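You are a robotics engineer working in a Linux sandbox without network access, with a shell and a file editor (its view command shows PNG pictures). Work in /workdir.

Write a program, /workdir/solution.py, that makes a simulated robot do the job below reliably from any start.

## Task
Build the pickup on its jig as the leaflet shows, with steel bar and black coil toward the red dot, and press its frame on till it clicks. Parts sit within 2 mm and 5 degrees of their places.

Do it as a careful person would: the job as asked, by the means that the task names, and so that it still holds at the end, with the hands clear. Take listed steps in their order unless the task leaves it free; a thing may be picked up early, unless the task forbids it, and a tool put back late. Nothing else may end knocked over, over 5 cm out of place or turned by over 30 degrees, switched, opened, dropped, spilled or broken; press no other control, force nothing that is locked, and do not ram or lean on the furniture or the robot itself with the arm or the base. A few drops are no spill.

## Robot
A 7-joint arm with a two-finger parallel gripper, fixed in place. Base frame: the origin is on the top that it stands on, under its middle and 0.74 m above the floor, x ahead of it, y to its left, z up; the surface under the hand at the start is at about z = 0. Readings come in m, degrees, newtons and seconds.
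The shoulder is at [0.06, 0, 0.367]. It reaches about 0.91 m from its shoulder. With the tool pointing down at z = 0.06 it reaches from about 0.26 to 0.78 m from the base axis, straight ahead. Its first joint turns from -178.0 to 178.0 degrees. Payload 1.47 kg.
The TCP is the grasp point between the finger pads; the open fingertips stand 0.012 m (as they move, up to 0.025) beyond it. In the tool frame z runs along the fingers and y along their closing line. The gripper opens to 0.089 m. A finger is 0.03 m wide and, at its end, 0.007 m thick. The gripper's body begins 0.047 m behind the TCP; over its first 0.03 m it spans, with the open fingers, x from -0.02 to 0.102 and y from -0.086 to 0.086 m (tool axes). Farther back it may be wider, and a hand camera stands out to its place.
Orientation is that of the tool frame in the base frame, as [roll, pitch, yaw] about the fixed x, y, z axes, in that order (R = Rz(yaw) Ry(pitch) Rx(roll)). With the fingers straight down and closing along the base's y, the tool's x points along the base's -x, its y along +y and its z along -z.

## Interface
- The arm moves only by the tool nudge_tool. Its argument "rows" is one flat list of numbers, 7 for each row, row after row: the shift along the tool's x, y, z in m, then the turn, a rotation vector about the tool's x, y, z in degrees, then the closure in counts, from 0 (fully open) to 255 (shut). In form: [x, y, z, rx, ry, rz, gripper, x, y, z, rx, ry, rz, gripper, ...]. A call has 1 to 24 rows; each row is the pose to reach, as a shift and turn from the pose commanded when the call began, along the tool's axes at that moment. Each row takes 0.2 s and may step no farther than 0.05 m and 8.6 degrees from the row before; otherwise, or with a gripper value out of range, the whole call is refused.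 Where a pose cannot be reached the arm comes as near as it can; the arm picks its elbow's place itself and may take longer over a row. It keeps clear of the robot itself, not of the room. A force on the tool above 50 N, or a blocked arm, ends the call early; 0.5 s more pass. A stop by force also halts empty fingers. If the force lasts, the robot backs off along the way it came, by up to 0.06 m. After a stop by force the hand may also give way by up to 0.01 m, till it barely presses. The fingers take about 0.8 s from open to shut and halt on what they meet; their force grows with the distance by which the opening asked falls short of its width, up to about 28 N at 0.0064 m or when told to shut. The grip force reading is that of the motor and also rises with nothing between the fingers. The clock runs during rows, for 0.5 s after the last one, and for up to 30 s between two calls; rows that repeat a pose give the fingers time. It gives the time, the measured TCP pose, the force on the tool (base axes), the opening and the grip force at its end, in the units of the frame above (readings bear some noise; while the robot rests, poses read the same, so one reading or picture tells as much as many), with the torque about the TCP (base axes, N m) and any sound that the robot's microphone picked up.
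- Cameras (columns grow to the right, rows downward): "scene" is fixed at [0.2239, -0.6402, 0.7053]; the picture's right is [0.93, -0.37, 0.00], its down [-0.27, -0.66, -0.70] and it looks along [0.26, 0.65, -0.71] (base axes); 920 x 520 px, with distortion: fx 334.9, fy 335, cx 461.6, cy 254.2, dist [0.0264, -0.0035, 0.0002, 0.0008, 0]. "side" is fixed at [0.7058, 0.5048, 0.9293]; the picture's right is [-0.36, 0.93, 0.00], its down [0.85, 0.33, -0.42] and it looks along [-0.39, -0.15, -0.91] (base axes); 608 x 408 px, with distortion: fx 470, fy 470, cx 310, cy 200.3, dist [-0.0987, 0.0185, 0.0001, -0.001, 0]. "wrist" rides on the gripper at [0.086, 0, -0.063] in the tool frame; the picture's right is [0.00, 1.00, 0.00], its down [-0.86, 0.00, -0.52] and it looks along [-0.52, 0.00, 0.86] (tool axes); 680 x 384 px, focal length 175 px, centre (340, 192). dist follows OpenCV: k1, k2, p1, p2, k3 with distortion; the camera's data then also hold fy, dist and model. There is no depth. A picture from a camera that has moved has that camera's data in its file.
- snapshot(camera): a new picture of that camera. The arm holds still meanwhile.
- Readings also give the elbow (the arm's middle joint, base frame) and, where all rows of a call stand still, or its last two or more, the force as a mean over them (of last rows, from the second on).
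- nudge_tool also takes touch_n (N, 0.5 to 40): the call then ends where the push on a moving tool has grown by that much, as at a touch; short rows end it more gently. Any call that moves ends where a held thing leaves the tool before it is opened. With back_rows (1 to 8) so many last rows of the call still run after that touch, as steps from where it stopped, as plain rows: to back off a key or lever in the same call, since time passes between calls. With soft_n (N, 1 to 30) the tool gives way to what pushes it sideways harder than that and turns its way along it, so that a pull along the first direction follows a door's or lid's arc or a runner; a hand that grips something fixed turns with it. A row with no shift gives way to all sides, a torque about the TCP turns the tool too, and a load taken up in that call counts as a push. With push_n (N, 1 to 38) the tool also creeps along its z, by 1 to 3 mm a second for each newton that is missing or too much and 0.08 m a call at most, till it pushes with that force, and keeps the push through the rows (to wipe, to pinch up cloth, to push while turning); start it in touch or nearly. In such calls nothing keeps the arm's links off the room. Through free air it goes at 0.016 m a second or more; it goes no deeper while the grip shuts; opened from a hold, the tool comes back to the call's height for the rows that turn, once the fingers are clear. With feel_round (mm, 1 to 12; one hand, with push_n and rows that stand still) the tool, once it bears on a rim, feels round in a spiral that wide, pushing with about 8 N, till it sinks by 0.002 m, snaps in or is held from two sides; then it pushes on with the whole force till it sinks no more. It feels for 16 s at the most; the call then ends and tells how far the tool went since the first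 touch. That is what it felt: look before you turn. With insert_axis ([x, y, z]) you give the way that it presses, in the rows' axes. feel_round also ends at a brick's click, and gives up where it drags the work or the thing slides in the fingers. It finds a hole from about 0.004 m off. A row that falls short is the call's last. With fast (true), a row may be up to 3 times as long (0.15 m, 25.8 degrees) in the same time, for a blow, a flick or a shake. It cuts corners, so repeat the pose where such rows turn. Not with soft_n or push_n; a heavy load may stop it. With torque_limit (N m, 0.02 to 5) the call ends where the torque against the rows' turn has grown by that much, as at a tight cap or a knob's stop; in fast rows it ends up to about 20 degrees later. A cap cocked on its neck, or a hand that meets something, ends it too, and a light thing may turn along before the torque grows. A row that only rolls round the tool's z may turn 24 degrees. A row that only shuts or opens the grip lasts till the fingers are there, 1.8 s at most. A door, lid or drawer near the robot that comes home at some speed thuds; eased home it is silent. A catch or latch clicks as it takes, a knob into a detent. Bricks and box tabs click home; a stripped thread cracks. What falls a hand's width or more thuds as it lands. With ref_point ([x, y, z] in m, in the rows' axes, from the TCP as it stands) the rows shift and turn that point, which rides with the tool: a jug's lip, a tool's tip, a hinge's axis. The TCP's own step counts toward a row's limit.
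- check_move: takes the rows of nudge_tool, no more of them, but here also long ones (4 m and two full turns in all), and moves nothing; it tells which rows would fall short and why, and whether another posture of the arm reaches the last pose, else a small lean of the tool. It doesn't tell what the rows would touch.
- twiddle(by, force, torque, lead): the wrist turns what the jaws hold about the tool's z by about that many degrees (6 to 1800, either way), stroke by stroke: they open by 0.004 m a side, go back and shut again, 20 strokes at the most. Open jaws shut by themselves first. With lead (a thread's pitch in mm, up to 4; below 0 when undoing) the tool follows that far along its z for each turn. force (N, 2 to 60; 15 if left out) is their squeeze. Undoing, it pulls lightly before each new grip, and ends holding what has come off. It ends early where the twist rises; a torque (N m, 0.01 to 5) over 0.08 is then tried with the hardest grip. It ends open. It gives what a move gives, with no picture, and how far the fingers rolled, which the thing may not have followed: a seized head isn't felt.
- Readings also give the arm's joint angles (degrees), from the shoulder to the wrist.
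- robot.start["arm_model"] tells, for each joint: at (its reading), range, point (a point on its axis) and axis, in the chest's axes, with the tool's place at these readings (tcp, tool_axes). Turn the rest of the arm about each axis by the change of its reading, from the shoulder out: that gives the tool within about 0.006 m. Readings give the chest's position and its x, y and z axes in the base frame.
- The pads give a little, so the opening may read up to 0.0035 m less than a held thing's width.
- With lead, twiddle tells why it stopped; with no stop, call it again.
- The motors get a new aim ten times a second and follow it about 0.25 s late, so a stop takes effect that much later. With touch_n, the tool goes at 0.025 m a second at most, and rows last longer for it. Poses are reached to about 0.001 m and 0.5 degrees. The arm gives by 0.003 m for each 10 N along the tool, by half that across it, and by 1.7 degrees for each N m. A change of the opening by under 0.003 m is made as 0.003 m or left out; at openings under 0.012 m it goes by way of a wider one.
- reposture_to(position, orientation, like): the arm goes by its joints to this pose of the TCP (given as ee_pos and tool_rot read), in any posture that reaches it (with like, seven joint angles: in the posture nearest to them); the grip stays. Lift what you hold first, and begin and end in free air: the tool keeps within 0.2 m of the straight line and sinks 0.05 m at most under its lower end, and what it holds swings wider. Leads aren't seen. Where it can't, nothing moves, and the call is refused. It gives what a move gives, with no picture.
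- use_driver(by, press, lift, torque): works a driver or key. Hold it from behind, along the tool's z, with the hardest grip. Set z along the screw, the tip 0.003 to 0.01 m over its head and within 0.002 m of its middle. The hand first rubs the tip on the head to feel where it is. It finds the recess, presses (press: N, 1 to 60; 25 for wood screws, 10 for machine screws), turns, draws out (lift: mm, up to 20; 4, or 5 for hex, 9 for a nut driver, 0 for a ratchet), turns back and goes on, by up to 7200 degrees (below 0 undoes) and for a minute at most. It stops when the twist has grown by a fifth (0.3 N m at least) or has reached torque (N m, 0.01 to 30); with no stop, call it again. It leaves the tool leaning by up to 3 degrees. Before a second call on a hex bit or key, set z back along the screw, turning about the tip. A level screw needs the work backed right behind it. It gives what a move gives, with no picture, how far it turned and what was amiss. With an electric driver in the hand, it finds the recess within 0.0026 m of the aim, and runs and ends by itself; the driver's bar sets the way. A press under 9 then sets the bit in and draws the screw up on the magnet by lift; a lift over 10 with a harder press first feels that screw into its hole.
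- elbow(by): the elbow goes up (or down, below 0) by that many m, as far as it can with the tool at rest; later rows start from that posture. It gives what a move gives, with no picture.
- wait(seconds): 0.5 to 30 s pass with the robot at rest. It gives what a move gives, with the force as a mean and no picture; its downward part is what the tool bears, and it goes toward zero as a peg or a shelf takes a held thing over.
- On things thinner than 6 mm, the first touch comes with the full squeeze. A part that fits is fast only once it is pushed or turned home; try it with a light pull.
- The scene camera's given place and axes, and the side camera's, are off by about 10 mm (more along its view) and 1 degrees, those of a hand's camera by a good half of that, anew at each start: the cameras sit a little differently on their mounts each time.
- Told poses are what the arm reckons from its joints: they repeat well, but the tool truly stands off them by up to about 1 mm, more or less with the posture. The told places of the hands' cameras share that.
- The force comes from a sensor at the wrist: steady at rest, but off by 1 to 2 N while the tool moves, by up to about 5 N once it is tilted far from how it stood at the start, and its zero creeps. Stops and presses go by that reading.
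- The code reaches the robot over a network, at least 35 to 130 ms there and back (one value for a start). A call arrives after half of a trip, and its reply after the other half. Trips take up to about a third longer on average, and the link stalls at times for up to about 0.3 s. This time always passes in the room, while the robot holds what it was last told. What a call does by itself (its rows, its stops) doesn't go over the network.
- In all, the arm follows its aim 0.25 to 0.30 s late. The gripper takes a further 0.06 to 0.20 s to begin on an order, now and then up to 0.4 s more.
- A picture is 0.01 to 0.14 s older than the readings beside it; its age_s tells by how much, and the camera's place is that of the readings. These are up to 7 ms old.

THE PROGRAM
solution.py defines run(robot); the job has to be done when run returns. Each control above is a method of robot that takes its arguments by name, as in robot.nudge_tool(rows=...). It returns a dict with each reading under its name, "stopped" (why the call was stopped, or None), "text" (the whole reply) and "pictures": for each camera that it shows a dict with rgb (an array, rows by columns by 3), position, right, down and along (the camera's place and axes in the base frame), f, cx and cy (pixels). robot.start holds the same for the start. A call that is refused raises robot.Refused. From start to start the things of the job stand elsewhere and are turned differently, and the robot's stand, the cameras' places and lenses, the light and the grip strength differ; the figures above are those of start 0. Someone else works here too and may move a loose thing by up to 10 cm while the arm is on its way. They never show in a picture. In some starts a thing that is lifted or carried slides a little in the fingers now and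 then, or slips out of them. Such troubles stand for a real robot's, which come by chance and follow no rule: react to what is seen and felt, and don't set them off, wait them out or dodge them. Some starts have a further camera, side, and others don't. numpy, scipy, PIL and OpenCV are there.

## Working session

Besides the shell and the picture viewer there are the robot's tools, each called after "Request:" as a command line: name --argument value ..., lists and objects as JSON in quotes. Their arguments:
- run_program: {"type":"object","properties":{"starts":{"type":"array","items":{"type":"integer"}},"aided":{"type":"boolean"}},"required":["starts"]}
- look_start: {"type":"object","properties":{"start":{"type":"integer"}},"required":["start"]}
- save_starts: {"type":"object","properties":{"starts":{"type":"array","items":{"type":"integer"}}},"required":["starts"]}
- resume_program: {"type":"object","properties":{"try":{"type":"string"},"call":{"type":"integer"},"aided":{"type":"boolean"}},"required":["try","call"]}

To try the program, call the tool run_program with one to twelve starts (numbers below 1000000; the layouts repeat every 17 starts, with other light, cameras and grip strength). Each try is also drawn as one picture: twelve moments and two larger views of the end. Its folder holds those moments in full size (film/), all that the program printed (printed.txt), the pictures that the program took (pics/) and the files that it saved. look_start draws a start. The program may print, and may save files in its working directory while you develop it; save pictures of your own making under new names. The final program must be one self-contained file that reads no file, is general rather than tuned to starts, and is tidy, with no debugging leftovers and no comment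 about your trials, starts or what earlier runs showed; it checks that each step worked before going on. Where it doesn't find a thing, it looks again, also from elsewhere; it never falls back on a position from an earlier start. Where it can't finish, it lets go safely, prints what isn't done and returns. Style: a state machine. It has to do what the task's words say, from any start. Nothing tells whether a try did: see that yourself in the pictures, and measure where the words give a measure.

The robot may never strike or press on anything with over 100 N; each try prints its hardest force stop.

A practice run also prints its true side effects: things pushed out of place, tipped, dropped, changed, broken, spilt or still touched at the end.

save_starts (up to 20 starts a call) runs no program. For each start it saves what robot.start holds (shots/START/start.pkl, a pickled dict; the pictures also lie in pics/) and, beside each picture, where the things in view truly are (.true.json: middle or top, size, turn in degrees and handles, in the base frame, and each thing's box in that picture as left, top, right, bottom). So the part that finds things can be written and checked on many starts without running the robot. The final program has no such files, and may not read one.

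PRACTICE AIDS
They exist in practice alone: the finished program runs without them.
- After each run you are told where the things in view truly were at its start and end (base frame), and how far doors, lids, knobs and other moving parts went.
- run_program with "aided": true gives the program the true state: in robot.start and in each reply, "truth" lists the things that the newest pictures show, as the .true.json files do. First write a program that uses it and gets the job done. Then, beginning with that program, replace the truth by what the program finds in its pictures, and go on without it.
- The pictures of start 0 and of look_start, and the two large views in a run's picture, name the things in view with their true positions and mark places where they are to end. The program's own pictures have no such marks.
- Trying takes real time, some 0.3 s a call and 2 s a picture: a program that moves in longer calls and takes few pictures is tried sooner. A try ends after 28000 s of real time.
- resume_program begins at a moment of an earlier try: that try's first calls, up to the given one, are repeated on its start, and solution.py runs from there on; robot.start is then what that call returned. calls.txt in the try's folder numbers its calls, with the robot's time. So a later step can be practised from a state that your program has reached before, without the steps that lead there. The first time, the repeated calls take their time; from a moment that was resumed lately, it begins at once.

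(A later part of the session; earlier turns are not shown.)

```bash
cd /workdir && ls && cat build.py && wc -l src/*.py exp/*.py dev.py && cat src/a_geometry.py src/b_shapes.py
```

```text
ba.py
build.py
cal.pkl
cal4.pkl
collect.py
crop.py
dev.py
exp
fitjig.py
fitparts.py
gal.py
geo.py
jigfit.pkl
jigfit2.pkl
lib0.py
mont.py
partfit.pkl
pics
rectleaf.py
runs
shots
solution.py
src
start0
t1.py
t2.py
tab.py
v
"""build.py [extra.py ...]: concatenates src/ (and dev extras) into solution.py"""
import glob,sys
s=''.join(open(f).read() for f in sorted(glob.glob('/workdir/src/[a-z]_*.py')))
for f in sys.argv[1:]: s+='\n\n'+open(f).read()
compile(s,'solution.py','exec'); open('/workdir/solution.py','w').write(s); print(len(s.splitlines()),'lines')
  125 src/a_geometry.py
  183 src/b_shapes.py
  137 src/c_vision.py
   80 src/d_hand.py
  276 src/e_plan.py
   73 exp/mech.py
   16 exp/servo.py
   66 dev.py
  956 total
"""Builds a humbucker pickup on its jig with a seven-joint arm and its wrist camera.

Lengths are in mm, angles in degrees, and poses are 4 x 4 matrices. The bench
frame is the jig's: x along the jig, y away from its red dot, z up from the mat.
"""
import itertools
from dataclasses import dataclass, field, replace

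import cv2
import numpy as np
from numpy.linalg import inv, norm
from scipy.spatial.transform import Rotation


# ---------------------------------------------------------------- geometry

def shift(x=0.0, y=0.0, z=0.0):
    pose = np.eye(4)
    pose[:3, 3] = x, y, z
    return pose


def turn(x=0.0, y=0.0, z=0.0):
    """A turn about the fixed x, y and z axes, in that order."""
    pose = np.eye(4)
    pose[:3, :3] = Rotation.from_euler("xyz", [x, y, z], degrees=True).as_matrix()
    return pose


def from_step(step):
    """The pose of six numbers: a shift and a rotation vector."""
    pose = shift(*step[:3])
    pose[:3, :3] = Rotation.from_rotvec(step[3:], degrees=True).as_matrix()
    return pose


def to_step(pose):
    return np.r_[pose[:3, 3], Rotation.from_matrix(pose[:3, :3]).as_rotvec(degrees=True)]


def placed(pose, position):
    pose = pose.copy()
    pose[:3, 3] = position
    return pose


def apply(pose, points):
    return np.asarray(points, float) @ pose[:3, :3].T + pose[:3, 3]


def unit(vectors):
    return vectors / (norm(vectors, axis=-1, keepdims=True) + 1e-12)


def wrap(angle):
    return (angle + 180.0) % 360.0 - 180.0


def heading_of(pose):
    return np.degrees(np.arctan2(pose[1, 0], pose[0, 0]))


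def tilt_of(pose):
    """The angle between the pose's z axis and the vertical."""
    return np.degrees(np.arccos(np.clip(pose[2, 2], -1.0, 1.0)))


def downward(position, heading, pitch=0.0):
    """A tool pose with the fingers down and the camera toward heading; pitch raises the camera."""
    return shift(*position) @ turn(x=180, z=heading) @ turn(y=pitch)


class Boxes:
    """A set of turned boxes."""

    SIGNS = np.array(list(itertools.product((-1.0, 1.0), repeat=3)))

    def __init__(self, centres, axes, halves):
        self.centres, self.axes, self.halves = centres, axes, halves

    @classmethod
    def spanning(cls, *spans):
        """Upright boxes, each given as (x0, x1, y0, y1, z0, z1)."""
        spans = np.array(spans, float).reshape(-1, 3, 2)
        return cls(spans.mean(2), np.tile(np.eye(3), (len(spans), 1, 1)), np.ptp(spans, axis=2) / 2)

    @classmethod
    def joined(cls, sets):
        sets = [cls.spanning(), *sets]
        return cls(*(np.concatenate([getattr(s, key) for s in sets]) for key in ("centres", "axes", "halves")))

    def __getitem__(self, index):
        return Boxes(self.centres[index], self.axes[index], self.halves[index])

    def at(self, pose):
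        return Boxes(apply(pose, self.centres), pose[:3, :3] @ self.axes, self.halves)

    def grown(self, margin):
        return Boxes(self.centres, self.axes, np.maximum(self.halves + margin, 0.01))

    def corners(self):
        return self.centres[:, None] + (self.SIGNS * self.halves[:, None]) @ self.axes.transpose(0, 2, 1)

    def hide(self, points, eye):
        """Whether a box lies between each point and the eye."""
        start = (points[None] - self.centres[:, None]) @ self.axes
        along = (eye - points)[None] @ self.axes + 1e-9
        low, high = (-self.halves[:, None] - start) / along, (self.halves[:, None] - start) / along
        enter, leave = np.minimum(low, high).max(2), np.maximum(low, high).min(2)
        return ((leave > np.maximum(enter, 0.0)) & (enter < 1.0)).any(0)

    def clearance(self, other, enough=30.0):
        """A lower bound of the distance to another set, by separating axes; below 0 if they overlap."""
        apart = other.centres[None] - self.centres[:, None]
        reach = norm(self.halves, axis=1)[:, None] + norm(other.halves, axis=1)[None]
        i, j = np.nonzero(norm(apart, axis=2) < reach + enough)
        if not len(i):
            return enough
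        mine, theirs = self.axes[i].transpose(0, 2, 1), other.axes[j].transpose(0, 2, 1)
        crossed = np.cross(mine[:, :, None], theirs[:, None]).reshape(-1, 9, 3)
        lines = np.concatenate([mine, theirs, unit(crossed)], axis=1)
        gaps = (np.abs(lines @ apart[i, j][..., None]) - np.abs(lines @ self.axes[i]) @ self.halves[i][..., None]
                - np.abs(lines @ other.axes[j]) @ other.halves[j][..., None])[..., 0]
        gaps[:, 6:][norm(crossed, axis=2) < 1e-3] = -np.inf
        return min(enough, gaps.max(1).min())


# ---------------------------------------------------------------- the things on the bench

UP = np.array([0.0, 0.0, 1.0])


def straight(start, end, spacing=3.0):
    """Samples of a straight edge, each a point and the edge's direction."""
    start, end = np.array(start, float), np.array(end, float)
    count = max(1, round(norm(end - start) / spacing))
    share = (np.arange(count) + 0.5)[:, None] / count
    return np.stack([start + share * (end - start), np.tile(unit(end - start), (count, 1))], axis=1)


def curved(x, y, z, radius, start=0.0, end=360.0):
    count = max(1, round(abs(end - start) / 360 * max(8, 2.5 * radius)))
    angles = np.radians(start + (end - start) * (np.arange(count) + 0.5) / count)
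    outward = np.c_[np.cos(angles), np.sin(angles), np.zeros(count)]
    return np.stack([[x, y, z] + radius * outward, np.cross(UP, outward)], axis=1)


def outline(x, y, z, radii=(0.0, 0.0), spacing=3.0):
    """A rectangle of half sizes x and y, anticlockwise, rounded by radii at its -x and +x ends."""
    back, front = (max(radius, 0.8) for radius in radii)
    runs = [straight((back - x, -y, z), (x - front, -y, z), spacing),
            straight((x - front, y, z), (back - x, y, z), spacing)]
    for side, radius, rounded in ((-1, back, radii[0]), (1, front, radii[1])):
        if y - radius > 1:
            runs.append(straight((side * x, side * (radius - y), z), (side * x, side * (y - radius), z),
                                 min(spacing, y / 2)))
        if rounded:
            first = 90 - 90 * side
            runs.append(curved(side * (x - radius), side * (y - radius), z, radius, first, first + 90))
            runs.append(curved(side * (x - radius), side * (radius - y), z, radius, first - 90, first))
    return np.concatenate(runs)


def between_faces(samples, first, second):
    """Edge samples with the normals of the two faces that meet there."""
    faces = [np.broadcast_to(face, (len(samples), 3))[:, None] for face in (first, second)]
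    return np.concatenate([samples, *faces], axis=1)


def drawn(*samples):
    """Edges that lie in an upward face."""
    return between_faces(np.concatenate(samples), UP, UP)


def rim(samples, face=UP):
    """Edges between a level face and the walls around it."""
    return between_faces(samples, face, np.cross(samples[:, 1], UP))


def prism(x, y, bottom, top, radii=(0.0, 0.0), spacing=3.0):
    edges = [rim(outline(x, y, top, radii, spacing)), rim(outline(x, y, bottom, radii, spacing), -UP)]
    if not any(radii):
        edges += [between_faces(straight((i * x, j * y, bottom + 1), (i * x, j * y, top - 1), min(spacing, 2.0)),
                                (i, 0, 0), (0, j, 0)) for i in (-1, 1) for j in (-1, 1)]
    return np.concatenate(edges)


def moved(edges, x=0.0, y=0.0):
    edges = edges.copy()
    edges[:, 0] += x, y, 0.0
    return edges


def overturned(edges, height):
    """The same edges on the underside of a thing of that height."""
    edges = edges * (1, 1, -1)
    edges[:, 0, 2] += height
    return edges


@dataclass(eq=False)
class Shape:
    """A thing's visible edges and the boxes that fill it, from the middle of its underside."""
    size: tuple
    edges: np.ndarray
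    boxes: Boxes


def jig_shape():
    marks = [curved(0, -36, 20.25, 8.9)] + [curved(x, y, 20.3, 3.6) for x in (-62, 62) for y in (-37, 37)]
    edges = [prism(74.65, 49.7, 0.8, 19.3, spacing=6), rim(outline(33.8, 15.8, 31.1)), drawn(*marks)]
    return Shape((150, 100, 32), np.concatenate(edges),
                 Boxes.spanning((-75, 75, -50, 50, 0, 20), (-34, 34, -16, 16, 20, 32)))


def rack_shape():
    edges = [prism(50, 125, 0, 6, spacing=8)]
    edges += [moved(rim(outline(2.5, 120, 16, spacing=8)), x) for x in (-24, 24)]
    return Shape((100, 250, 16), np.concatenate(edges),
                 Boxes.spanning((-50, 50, -125, 125, 0, 6), (-26.5, -21.5, -120, 120, 6, 16),
                                (21.5, 26.5, -120, 120, 6, 16)))


def baseplate_shape():
    edges = [rim(outline(36.5, 21, 8.1, (3, 3))), rim(outline(34, 18.6, 10.6, (2, 2), spacing=6))]
    for side in (-1, 1):
        edges.append(drawn(straight((side * 43.5, -5, 1.6), (side * 43.5, 5, 1.6), 2),
                           *(straight((side * 38, y, 1.6), (side * 42.5, y, 1.6), 1.5) for y in (-6, 6))))
        edges.append(moved(rim(outline(1.2, 4.5, 12.8)), side * 31.2))
    posts = [(x - 1, x + 1, y - 1, y + 1, 10, 27) for x in (-20, 20) for y in (-9.5, 9.5)]
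    return Shape((73, 42, 10), np.concatenate(edges),
                 Boxes.spanning((-36.5, 36.5, -21, 21, 6, 10), (-43.5, -35, -6, 6, 0, 2), (35, 43.5, -6, 6, 0, 2),
                                *posts))


def magnet_shape():
    return Shape((58, 10, 6), prism(29, 5, 0.4, 5.8), Boxes.spanning((-29, 29, -5, 5, 0, 6)))


def bar_shape():
    halves = np.concatenate([moved(prism(12.55, 3.8, 0.3, 6), x) for x in (-16.55, 16.55)])
    halves = halves[(np.abs(halves[:, 0, :2]) > (4.1, 2.0)).any(1)]
    top = np.concatenate([drawn(curved(-20, 0, 6, 1.4), curved(20, 0, 6, 1.4)),
                          rim(straight((3, 1.6, 6), (-3, 1.6, 6), 2)), rim(straight((-3, -1.6, 6), (3, -1.6, 6), 2))])
    return Shape((58, 7.5, 6), np.concatenate([halves, top, overturned(top, 6)]),
                 Boxes.spanning((-29, 29, -3.75, 3.75, 0, 6)))


def coil_shape(poles):
    """A coil whose pole pieces reach up to that height; its +x end is the round one."""
    holes = drawn(curved(-20, 0, 11, 1.4), curved(20, 0, 11, 1.4))
    edges = [prism(33.6, 9.2, 0.7, 11, (5, 9.2)), holes, overturned(holes, 11),
             drawn(*(curved(x, 0, poles, 2.15) for x in range(-25, 26, 10)))]
    return Shape((64, 18.4, 11), np.concatenate(edges),
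                 Boxes.spanning((-32.3, 32.3, -9.2, 9.2, 0, 11), (-27, 27, -0.9, 0.9, 10, poles + 0.5)))


def plate_shape():
    holes = drawn(*(curved(x, -9.5, 2.9, 2.5) for x in range(-25, 26, 10)))
    return Shape((68, 37, 3), np.concatenate([prism(33.9, 18.5, 0.2, 2.9), holes, overturned(holes, 3)]),
                 Boxes.spanning((-34, 34, -18.5, 18.5, 0, 3)))


def frame_shape():
    edges = [rim(outline(36.5, 21.1, 24, (3.4, 3.4))), drawn(outline(31.3, 15.8, 24, (2, 2))),
             rim(outline(36.5, 21.1, 0.3, (3.4, 3.4), spacing=6), -UP)]
    return Shape((73, 42, 24), np.concatenate(edges),
                 Boxes.spanning((-36.5, 36.5, -21, -16, 0, 24), (-36.5, 36.5, 16, 21, 0, 24),
                                (-36.5, -31.5, -21, 21, 0, 24), (31.5, 36.5, -21, 21, 0, 24)))


@dataclass(eq=False)
class Part:
    """A part of the pickup.

    seat is its place from the baseplate's underside, and entry the height over it at which it hangs free.
    tips is the fingertips' height over its underside when it is held. grips are those that leave room at
    the seat: the axis that the fingers close along, and how far their middle may lie from the part's.
    """
    name: str
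    shape: Shape
    seat: tuple
    entry: float
    tips: float
    grips: dict
    reversible: bool = True


BASEPLATE = Part("baseplate", baseplate_shape(), (0, 0, 0), 14, 3.0, {"y": (0, -8, 8)})
MAGNET = Part("magnet", magnet_shape(), (0, 0, 10.5), 20, 2.0, {"y": (0,)})
SPACER = Part("spacer", bar_shape(), (0, 9.5, 10.5), 20, 1.3, {"x": (12,)})
KEEPER = Part("steel bar", bar_shape(), (0, -9.5, 10.5), 20, 1.3, {"x": (-12,)})
CREAM_COIL = Part("cream coil", coil_shape(11), (0, 9.5, 16.5), 14, 2.0, {"x": (7,)}, False)
BLACK_COIL = Part("black coil", coil_shape(14.3), (0, -9.5, 16.5), 14, 2.0, {"x": (-7.5,)}, False)
FACE_PLATE = Part("face plate", plate_shape(), (0, 0, 27.5), 9, -4.0, {"x": (0,)}, False)
FRAME = Part("frame", frame_shape(), (0, 0, 8), 27, 12.0, {"y": (0, -8, 8), "x": (0,)})
STEPS = (BASEPLATE, MAGNET, SPACER, KEEPER, CREAM_COIL, BLACK_COIL, FACE_PLATE, FRAME)
BASEPLATE_HEIGHT = 25.5
RACK = rack_shape()


def stack_shape(parts):
    """These parts together, each in its seat."""
    edges = [part.shape.edges.copy() for part in parts]
    for part, own in zip(parts, edges):
        own[:, 0] += part.seat
    return Shape(BASEPLATE.shape.size, np.concatenate(edges),
                 Boxes.joined(part.shape.boxes.at(shift(*part.seat)) for part in parts))
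```

```bash
cd /workdir && cat src/c_vision.py src/d_hand.py
```

```text
# ---------------------------------------------------------------- measuring in pictures

@dataclass(eq=False)
class Body:
    """A shape at a pose, which is in the tool frame if it is held; slack tells how unsure that pose is."""
    shape: Shape
    pose: np.ndarray
    slack: tuple = (0.0,) * 6
    held: bool = False

    @property
    def boxes(self):
        return self.shape.boxes.at(self.pose)

    @property
    def centre(self):
        return apply(self.pose, (0, 0, self.shape.size[2] / 2))


class View:
    """A wrist picture. tool is the hand's pose as it was taken, and mount the camera's in the hand."""

    MOUNT = shift(86.2, 0, -62.5) @ turn(y=-31.17) @ turn(z=90)
    SLACK = (0.4, 0.4, 0.4, 0.08, 0.08, 0.08)
    LAST_ROW = 328

    def __init__(self, picture, tool, mount, gap):
        self.rgb = picture["rgb"]
        self.image = self.rgb.astype(np.float32)
        self.focal, self.middle = picture["f"], np.array([picture["cx"], picture["cy"]], float)
        self.told, self.tool, self.mount, self.gap = tool, tool, mount, gap

    @property
    def camera(self):
        return self.tool @ self.mount

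    def project(self, points):
        local = apply(inv(self.camera), points)
        return self.middle + self.focal * local[..., :2] / np.maximum(local[..., 2:], 1.0)

    def pose_of(self, body):
        return self.tool @ body.pose if body.held else body.pose

    def shows(self, points, others=()):
        """Whether each point is in the picture and hidden neither by the fingers nor by other bodies."""
        pixels = self.project(points)
        inside = ((pixels > 5) & (pixels < (self.rgb.shape[1] - 6, self.LAST_ROW))).all(-1)
        screens = [finger_boxes(self.gap).grown(1.2).at(self.tool)]
        screens += [body.shape.boxes.grown(-0.9).at(self.pose_of(body)) for body in others]
        return inside & ~Boxes.joined(screens).hide(points, self.camera[:3, 3])

    def visible_edges(self, body, others):
        pose, edges = self.pose_of(body), body.shape.edges
        sight = unit(apply(inv(pose), self.camera[:3, 3]) - edges[:, 0])
        edges = edges[(edges[:, 2:] @ sight[..., None]).max((1, 2)) > 0.12]
        return edges[self.shows(apply(pose, edges[:, 0]), others)]

    def find_edges(self, points, directions, reach):
        """Looks across each edge sample: gives the normal, the offset along it and the contrast found."""
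        pixels = self.project(points)
        along = unit(self.project(points + 0.1 * directions) - pixels)
        across = along[:, ::-1] * (1, -1)
        steps = np.arange(-reach - 1, reach + 1.01, 0.25)
        lines = pixels[:, None] + steps[:, None] * across[:, None]
        profile = sum(sample(self.image, lines + side * along[:, None], cv2.INTER_CUBIC) for side in (-0.7, 0, 0.7))
        slope = norm(profile[:, 4:] - profile[:, :-4], axis=2) / 3
        before, here, after, steps = slope[:, :-2], slope[:, 1:-1], slope[:, 2:], steps[3:-3]
        peaks = np.where((here >= before) & (here > after), here * np.exp(-0.5 * (steps / reach) ** 2), 0.0)
        best = np.arange(len(points)), peaks.argmax(1)
        fine = 0.5 * (before - after)[best] / ((before - 2 * here + after)[best] - 1e-9)
        return across, steps[best[1]] + 0.25 * np.clip(fine, -1, 1), np.where(peaks[best] > 0, here[best], 0.0)


def sample(image, pixels, method=cv2.INTER_LINEAR):
    pixels = pixels.astype(np.float32)
    return cv2.remap(image, pixels[..., 0], pixels[..., 1], method, borderMode=cv2.BORDER_REPLICATE)


def adjust(bodies, views, others=(), reaches=(4, 3, 2, 1.5, 1.2), mount_slack=(0.0,) * 6):
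    """Moves bodies, views and the camera's mount, each within its slack, till the edges fit the pictures.

    Gives for each body the share of its visible edges that were found in place.
    """
    slack = np.concatenate([mount_slack, *(body.slack for body in bodies), *(View.SLACK for _ in views)])
    stiffness = 1 / np.maximum(slack, 1e-4) ** 2
    state = np.zeros(len(slack))
    first_mount, first_poses = views[0].mount, [body.pose for body in bodies]
    for view in views:
        view.tool = view.told
    for reach in reaches:
        matrix, vector = np.diag(stiffness), -stiffness * state
        found, sought = np.zeros(len(bodies)), np.zeros(len(bodies))
        for (b, body), (v, view) in itertools.product(enumerate(bodies), enumerate(views)):
            edges = view.visible_edges(body, [*bodies, *others])
            if not len(edges):
                continue
            pose = view.pose_of(body)
            points = apply(pose, edges[:, 0])
            across, offset, contrast = view.find_edges(points, edges[:, 1] @ pose[:3, :3].T, reach)
            local = apply(inv(view.camera), points)
            pull = np.c_[across, -(across * local[:, :2]).sum(1) / local[:, 2]] * view.focal / local[:, 2:]
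            pull = pull @ view.camera[:3, :3].T
            slopes = np.hstack([-wrench(view.camera, points, pull), wrench(pose, points, pull),
                                -wrench(view.tool, points, pull) * (not body.held)])
            weight = np.clip((contrast - 3) / 14, 0, 1) / (1 + (4 * offset / reach) ** 2) / 0.4 ** 2
            index = np.concatenate([6 * k + np.arange(6) for k in (0, 1 + b, 1 + len(bodies) + v)])
            matrix[np.ix_(index, index)] += slopes.T @ (slopes * weight[:, None])
            vector[index] += slopes.T @ (weight * offset)
            found[b] += ((contrast > 5) & (np.abs(offset) < 0.6)).sum()
            sought[b] += len(edges)
        state += np.linalg.solve(matrix, vector)
        steps = [from_step(step) for step in state.reshape(-1, 6)]
        for body, pose, step in zip(bodies, first_poses, steps[1:]):
            body.pose = pose @ step
        for view, step in zip(views, steps[1 + len(bodies):]):
            view.tool, view.mount = view.told @ step, first_mount @ steps[0]
    return found / np.maximum(sought, 12)


def wrench(frame, points, pulls):
    """How far points move along their pulls for each mm and degree of a step of the frame that carries them."""
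    pulls = pulls @ frame[:3, :3]
    return np.c_[pulls, np.radians(np.cross(apply(inv(frame), points), pulls))]


def tip_depth(gap):
    """How far the fingertips stand beyond the TCP at an opening."""
    return np.sqrt(55 ** 2 - (gap / 2 - 8.9) ** 2) - 29.6


def finger_boxes(gap):
    tip, inner = tip_depth(gap), gap / 2
    sections = ((15, 7, tip - 18, tip), (16, 15, tip - 42, tip - 18), (20, 42, -77, tip - 42))
    return Boxes.spanning(*((-width, width, side * inner, side * (inner + thickness), top, bottom)
                            for width, thickness, top, bottom in sections for side in (-1, 1)))


# ---------------------------------------------------------------- the hand

OPEN = 88.8


class Hand:
    """The robot's controls, in mm and poses. aim is the pose last commanded, pose the one last read."""

    def __init__(self, robot):
        self.robot = robot
        self.mount = View.MOUNT
        self.closure = 0
        self.read(robot.start)
        self.aim = self.pose

    def read(self, reply):
        self.pose = shift(*np.multiply(reply["ee_pos"], 1000)) @ turn(*reply["tool_rot"])
        self.gap = 1000 * reply["finger_gap"]
        self.force = np.array(reply["contact_force"], float)
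        self.reply = reply

    def rows(self, poses):
        steps = [to_step(inv(self.aim) @ pose) for pose in poses]
        return [float(value) for step in steps for value in (*step[:3] / 1000, *step[3:], self.closure)]

    def follow(self, poses, **options):
        """Goes through the poses, one a row. Gives why the arm was stopped, or None."""
        for start in range(0, len(poses), 20):
            leg = poses[start:start + 20]
            self.read(self.robot.nudge_tool(rows=self.rows(leg), **options))
            if self.reply["stopped"]:
                self.aim = self.pose
                return self.reply["stopped"]
            self.aim = leg[-1]
        return None

    def line_to(self, pose, stride=45.0, **options):
        step = to_step(inv(self.aim) @ pose)
        count = int(max(norm(step[:3]) / stride, norm(step[3:]) / 8)) + 1
        return self.follow([self.aim @ from_step(step * k / count) for k in range(1, count + 1)], **options)

    def open_to(self, gap):
        self.closure = int(np.clip(round(255 * (1 - gap / OPEN)), 0, 255))
        self.follow([self.aim])

    def rest(self):
        """Waits till the arm has stopped creeping."""
        for _ in range(5):
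            before = self.pose
            self.read(self.robot.wait(seconds=0.5))
            if norm(self.pose[:3, 3] - before[:3, 3]) < 0.15:
                break

    def look(self):
        self.rest()
        return View(self.robot.snapshot(camera="wrist")["pictures"]["wrist"], self.pose, self.mount, self.gap)

    def unwind(self, pose):
        """Goes to a pose by the joints, into the posture with the elbow up."""
        self.read(self.robot.reposture_to(
            position=list(pose[:3, 3] / 1000),
            orientation=list(Rotation.from_matrix(pose[:3, :3]).as_euler("xyz", degrees=True)),
            like=[bearing_of(pose), 0, 0, 120, 0, 60, wrist_roll(pose)]))
        self.rest()
        self.aim = self.pose


SHOULDER = np.array([60.0, 0.0, 367.0])


def bearing_of(pose):
    x, y, _ = pose[:3, 3] - SHOULDER
    return float(np.degrees(np.arctan2(y, x)))


def wrist_roll(pose):
    """About the angle of the last joint at a pose."""
    return float(wrap(bearing_of(pose) - heading_of(pose)))
```

```bash
cd /workdir && cat src/e_plan.py
```

```text
# ---------------------------------------------------------------- planning

PALM = Boxes.spanning((-38, 38, -60, 60, -150, -60), (30, 106, -45, 45, -110, -47), (-55, 55, -55, 55, -290, -150))
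STAND = Boxes.spanning((-140, 135, -135, 260, 55, 102), (-5, 125, -65, 65, 102, 420), (-115, 115, -80, 80, 0, 55))
SHELVES = Boxes.spanning((-800, -288, 210, 500, 0, 330), (288, 800, 210, 500, 0, 330))
MAT = Boxes.spanning((-900, 900, -900, 900, -100, 0))
HOVER = 36.0


def hand_boxes(gap):
    return Boxes.joined([finger_boxes(gap), PALM])


def reachable(pose):
    """Whether the arm gets to a pose with its elbow up and no joint at its limit."""
    axis = pose[:3, 2]
    flange = pose[:3, 3] - 247 * axis - SHOULDER
    inward = -flange * (1, 1, 0)
    wrist = flange + 76 * unit(inward - axis * (inward @ axis))
    return norm(wrist[:2]) > 168 and norm(wrist) < 641 and abs(wrist_roll(pose)) < 158


def lean_and_heading(pose):
    """A tool pose as a lean (a level rotation vector) after a heading that the last joint can follow."""
    axis = np.cross(-UP, pose[:3, 2])
    lean = unit(axis) * (180 - tilt_of(pose))
    upright = from_step(np.r_[0, 0, 0, -lean]) @ pose
    return lean, bearing_of(pose) - wrap(bearing_of(pose) - heading_of(upright))


def glide(start, goal):
    """Rows from one pose to another that turn the way round that the last joint allows."""
    first, last = (np.r_[pose[:3, 3], np.hstack(lean_and_heading(pose))] for pose in (start, goal))
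    change = last - first
    count = int(max(norm(change[:3]) / 45, (norm(change[3:6]) + abs(change[6])) / 8)) + 1
    states = [first + change * k / count for k in range(1, count + 1)]
    return [from_step(state[:6]) @ turn(x=180, z=state[6]) for state in states] if norm(change) > 0.01 else []


def raised(pose, height):
    return placed(pose, (*pose[:2, 3], max(pose[2, 3], height)))


class Bench:
    """What is known of the bench: its fixtures, the stack built so far and the loose parts."""

    def __init__(self, jig_pose, leaflet):
        self.jig = Body(jig_shape(), jig_pose)
        self.leaflet = leaflet
        self.built = []
        self.stack = None
        self.loose = {}

    @property
    def frame(self):
        return self.jig.pose

    @property
    def racks(self):
        return [Body(RACK, self.frame @ shift(x)) for x in (-170, 170)]

    def bodies(self, without=None):
        loose = [body for part, body in self.loose.items() if part is not without]
        return [self.jig, *self.racks, *([self.stack] if self.stack else []), *loose]

    def furniture(self):
        return Boxes.joined([STAND, SHELVES.at(self.frame), self.leaflet])

    def clutter(self, without=None):
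        return Boxes.joined(body.boxes for body in self.bodies(without))

    def seat_of(self, part):
        base = self.stack.pose if self.stack else self.frame @ shift(z=BASEPLATE_HEIGHT)
        return base @ shift(*part.seat)

    def roomy(self, pose, gap, margin=10.0):
        """Whether the arm reaches a pose and the hand keeps clear of the furniture there."""
        return reachable(pose) and hand_boxes(gap).at(pose).clearance(self.furniture(), margin) >= margin

    def route(self, start, goal, gap):
        """Rows that lift the hand, take it across and lower it to the goal; None if there is no way."""
        for height, by_hub in itertools.product((105, 170), (False, True)):
            stops = [start, raised(start, height), raised(goal, height), goal]
            if by_hub:
                hub = apply(self.frame, (30, -70, 170))
                stops[2:2] = [downward(hub, lean_and_heading(pose)[1]) for pose in (start, goal)]
            rows = [pose for ends in zip(stops, stops[1:]) for pose in glide(*ends)]
            if all(self.roomy(pose, gap, 4.0) for pose in rows):
                return rows
        return None


@dataclass(eq=False)
class Grip:
    """A way to hold a part: the tool's pose in the part's frame, the width between the pads, and
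    the play that each finger has before it closes."""
    tool: np.ndarray
    width: float
    play: float
    cost: float

    @property
    def opening(self):
        return min(OPEN, self.width + 2 * self.play)


@dataclass(eq=False)
class Transfer:
    """How a part is taken, and its pose where it is set down; that is None if it goes to its seat."""
    part: Part
    grip: Grip
    spot: np.ndarray = None


def grip_pose(axis, flip, slide, tips, pitch, width):
    """The tool's pose over a thing's underside. The fingers close along its axis, with their middle
    slid along the other one and their lowest corner at the height of tips."""
    heading = (90 if axis == "x" else 0) + 180 * flip
    sideways = (0, slide) if axis == "x" else (slide, 0)
    corner = -15 * np.sign(pitch)
    return (shift(*sideways, tips) @ downward((0, 0, 0), heading) @ shift(corner) @ turn(y=pitch)
            @ shift(-corner, 0, -tip_depth(width)))


def roll_of(pose):
    """How a part lies: upright (0), on a side (90 or -90) or on its top (180)."""
    return 90 * round(np.degrees(np.arctan2(pose[2, 1], pose[2, 2])) / 90)


def footing(part, roll):
    """The middle of the face that a part lies on, as a pose in its frame, and its size as it lies."""
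    corners = apply(turn(x=roll), part.shape.boxes.corners().reshape(-1, 3))
    low, high = corners.min(0), corners.max(0)
    size = part.shape.size if roll % 180 == 0 else high - low
    return turn(x=-roll) @ shift(0, (low[1] + high[1]) / 2, low[2]), size


def seating_grips(part):
    for rank, (axis, slides) in enumerate(part.grips.items()):
        width = part.shape.size["xy".index(axis)]
        for slide, flip, play in itertools.product(slides, (0, 1), (4.0, 2.2)):
            cost = rank + abs(slide - slides[0]) / 8 - play
            yield Grip(grip_pose(axis, flip, slide, part.tips, 0, width), width, play, cost)


def any_grips(part, roll):
    """All grips whose pads get enough of the part's sides or ends."""
    foot, (length, breadth, height) = footing(part, roll)
    bottom, top = (6.0, 8.5) if part is BASEPLATE else (0.0, height)
    for axis, width, half in (("y", breadth, length / 2), ("x", length, 3.75)):
        across, up = np.meshgrid(np.linspace(-half, half, 21), np.linspace(bottom, top, 9))
        face = np.c_[across.ravel() * (axis == "y"), across.ravel() * (axis == "x"), up.ravel()]
        slides = (0, -8, 8, -16, 16, -24, 24, -30, 30) if axis == "y" else (0, -5, 5, -9, 9, -12, 12)
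        depths = {max(1.3, bottom - 3), max(1.3, (bottom + top) / 2 - 1), max(1.3, top - 4)}
        for flip, slide, tips, pitch in itertools.product((0, 1), slides, depths, (0, -12, 12, -24, 24)):
            tool = grip_pose(axis, flip, slide, tips, pitch, width)
            x, _, z = apply(inv(tool), face).T
            area = np.mean((np.abs(x) < 15) & (z < tip_depth(width))) * 2 * half * (top - bottom)
            if area > 20:
                cost = abs(slide) / 15 + abs(pitch) / 15 + 60 / area + (axis == "x")
                yield from (Grip(foot @ tool, width, play, cost - play / 2) for play in (4.5, 2.2))


def can_take(bench, part, pose, grip):
    """Whether the open hand gets down to a grip, and closes, without touching anything else."""
    tool = pose @ grip.tool
    around = Boxes.joined([bench.clutter(without=part), MAT.at(bench.frame)])
    if not reachable(tool) or finger_boxes(grip.width).at(tool).clearance(around, 1) < 0.6:
        return False
    around = Boxes.joined([around, part.shape.boxes.at(pose)])
    way_in = [backed_off(pose, grip, distance) for distance in (0, 8, 20, HOVER)]
    return all(hand_boxes(grip.opening).at(step).clearance(around, 1) >= 0.9 and bench.roomy(step, grip.opening, 6)
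               for step in way_in)


def backed_off(pose, grip, distance):
    """The tool's pose at some distance over its grip on a part."""
    return shift(*distance * (pose @ turn(x=-roll_of(pose)))[:3, 2]) @ pose @ grip.tool


def free_spots(bench, part):
    """Places on the open mat in front of the jig, the most convenient first."""
    clutter = Boxes.joined([bench.clutter(without=part), bench.furniture()])
    spots = []
    for x, y in itertools.product(range(-150, 301, 25), range(-260, -109, 25)):
        spot = bench.frame @ shift(x, y)
        room = Boxes.spanning((-35, 35, -35, 35, 0, 30)).at(spot).clearance(clutter, 45)
        stretch = abs(norm((spot[:3, 3] - SHOULDER)[:2]) - 450)
        if room > 15:
            spots.append((np.hypot(x, y) + max(0, stretch - 50) * 3 - 6 * room, spot))
    return [spot for _, spot in sorted(spots, key=lambda entry: entry[0])[:4]]


def set_down_pose(bench, part, grip, roll, spots):
    """A pose just over the mat at which a part, held so and rolled so, can be let go; None if there is none."""
    held = Boxes.joined([part.shape.boxes, finger_boxes(grip.width).at(grip.tool).grown(0.6)])
    for spot, yaw in itertools.product(spots, (0, 180, 45, -135, -45, 135, 90, -90)):
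        level = spot @ turn(z=yaw)
        pose = level @ shift(z=-held.at(turn(x=roll)).corners()[..., 2].min()) @ turn(x=roll)
        tool = pose @ grip.tool
        around = Boxes.joined([bench.clutter(without=part), MAT.at(bench.frame)])
        if (abs(wrist_roll(tool)) < (120 if tilt_of(tool) > 150 else 50) and PALM.at(tool).clearance(around) > 8
                and bench.roomy(tool, OPEN) and bench.roomy(raised(tool, 105), OPEN)):
            return pose
    return None


def plan_seating(bench, part):
    """A transfer straight to the seat, if the part lies level and such a grip is free."""
    body = bench.loose[part]
    if tilt_of(inv(bench.frame) @ body.pose) > 4:
        return None
    twins = [body.pose, body.pose @ turn(z=180)][:1 + part.reversible]
    seat = bench.seat_of(part)
    options = [(grip.cost + (abs(wrist_roll(pose @ grip.tool)) + abs(wrist_roll(seat @ grip.tool))) / 400, pose, grip)
               for pose in twins for grip in seating_grips(part) if bench.roomy(seat @ grip.tool, grip.opening)]
    for _, pose, grip in sorted(options, key=lambda option: option[0]):
        if can_take(bench, part, pose, grip):
            body.pose = pose
            return Transfer(part, grip)
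    return None


def plan_righting(bench, part, spots):
    """A transfer that takes a fallen part by its ends and rolls it past the point where it tips onto the next face."""
    pose = bench.loose[part].pose
    roll = roll_of(pose)
    _, (length, breadth, height) = footing(part, roll)
    angle = max(52.0, np.degrees(np.arctan2(breadth, height)) + 14)
    options = []
    for grip, way in itertools.product(any_grips(part, roll), (-np.sign(roll),) if abs(roll) == 90 else (-1, 1)):
        rolled = turn(x=roll + way * angle)
        drop = (part.shape.boxes.at(rolled).corners()[..., 2].min()
                - finger_boxes(length).at(rolled @ grip.tool).corners()[..., 2].min())
        if grip.width == length and drop < 9 and tilt_of(rolled @ grip.tool) > 120:
            options.append((grip.cost + max(drop, 0), roll + way * angle, grip))
    for _, new_roll, grip in sorted(options, key=lambda option: option[0]):
        if can_take(bench, part, pose, grip):
            spot = set_down_pose(bench, part, grip, new_roll, spots)
            if spot is not None:
                return Transfer(part, grip, spot)
    return None


def plan_moving(bench, part, spots):
    """A transfer that lays a part level on the open mat."""
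    pose = bench.loose[part].pose
    roll = roll_of(pose)
    for grip in sorted(any_grips(part, roll), key=lambda grip: grip.cost + (180 - tilt_of(pose @ grip.tool)) / 30):
        if can_take(bench, part, pose, grip):
            spot = set_down_pose(bench, part, grip, roll, spots)
            if spot is not None:
                return Transfer(part, grip, spot)
    return None


def plan_transfer(bench, part):
    spots = free_spots(bench, part)
    direct = plan_righting(bench, part, spots) if roll_of(bench.loose[part].pose) else plan_seating(bench, part)
    return direct or plan_moving(bench, part, spots)


def viewpoints(bench, target, earlier, start, gap):
    """Poses for a close look at a point, best first: near it, and from a side not yet seen."""
    options = []
    for heading, back, pitch in itertools.product(range(0, 360, 20), (25, 60, 95), (0, 18)):
        facing = downward((0, 0, 0), heading, pitch)
        eye = target + back * turn(z=heading)[:3, 0]
        pose = placed(facing, (*(eye - apply(facing, View.MOUNT[:3, 3]))[:2], max(82, target[2] + 55)))
        camera = apply(pose, View.MOUNT[:3, 3])
        novelty = min([norm((camera - view.camera[:3, 3])[:2]) for view in earlier] + [100])
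        swing = abs(lean_and_heading(pose)[1] - lean_and_heading(start)[1])
        options.append((0.6 * abs(back - 35) + 0.5 * pitch + 0.12 * swing - novelty, pose))
    return (pose for _, pose in sorted(options, key=lambda option: option[0]) if bench.roomy(pose, gap))
```

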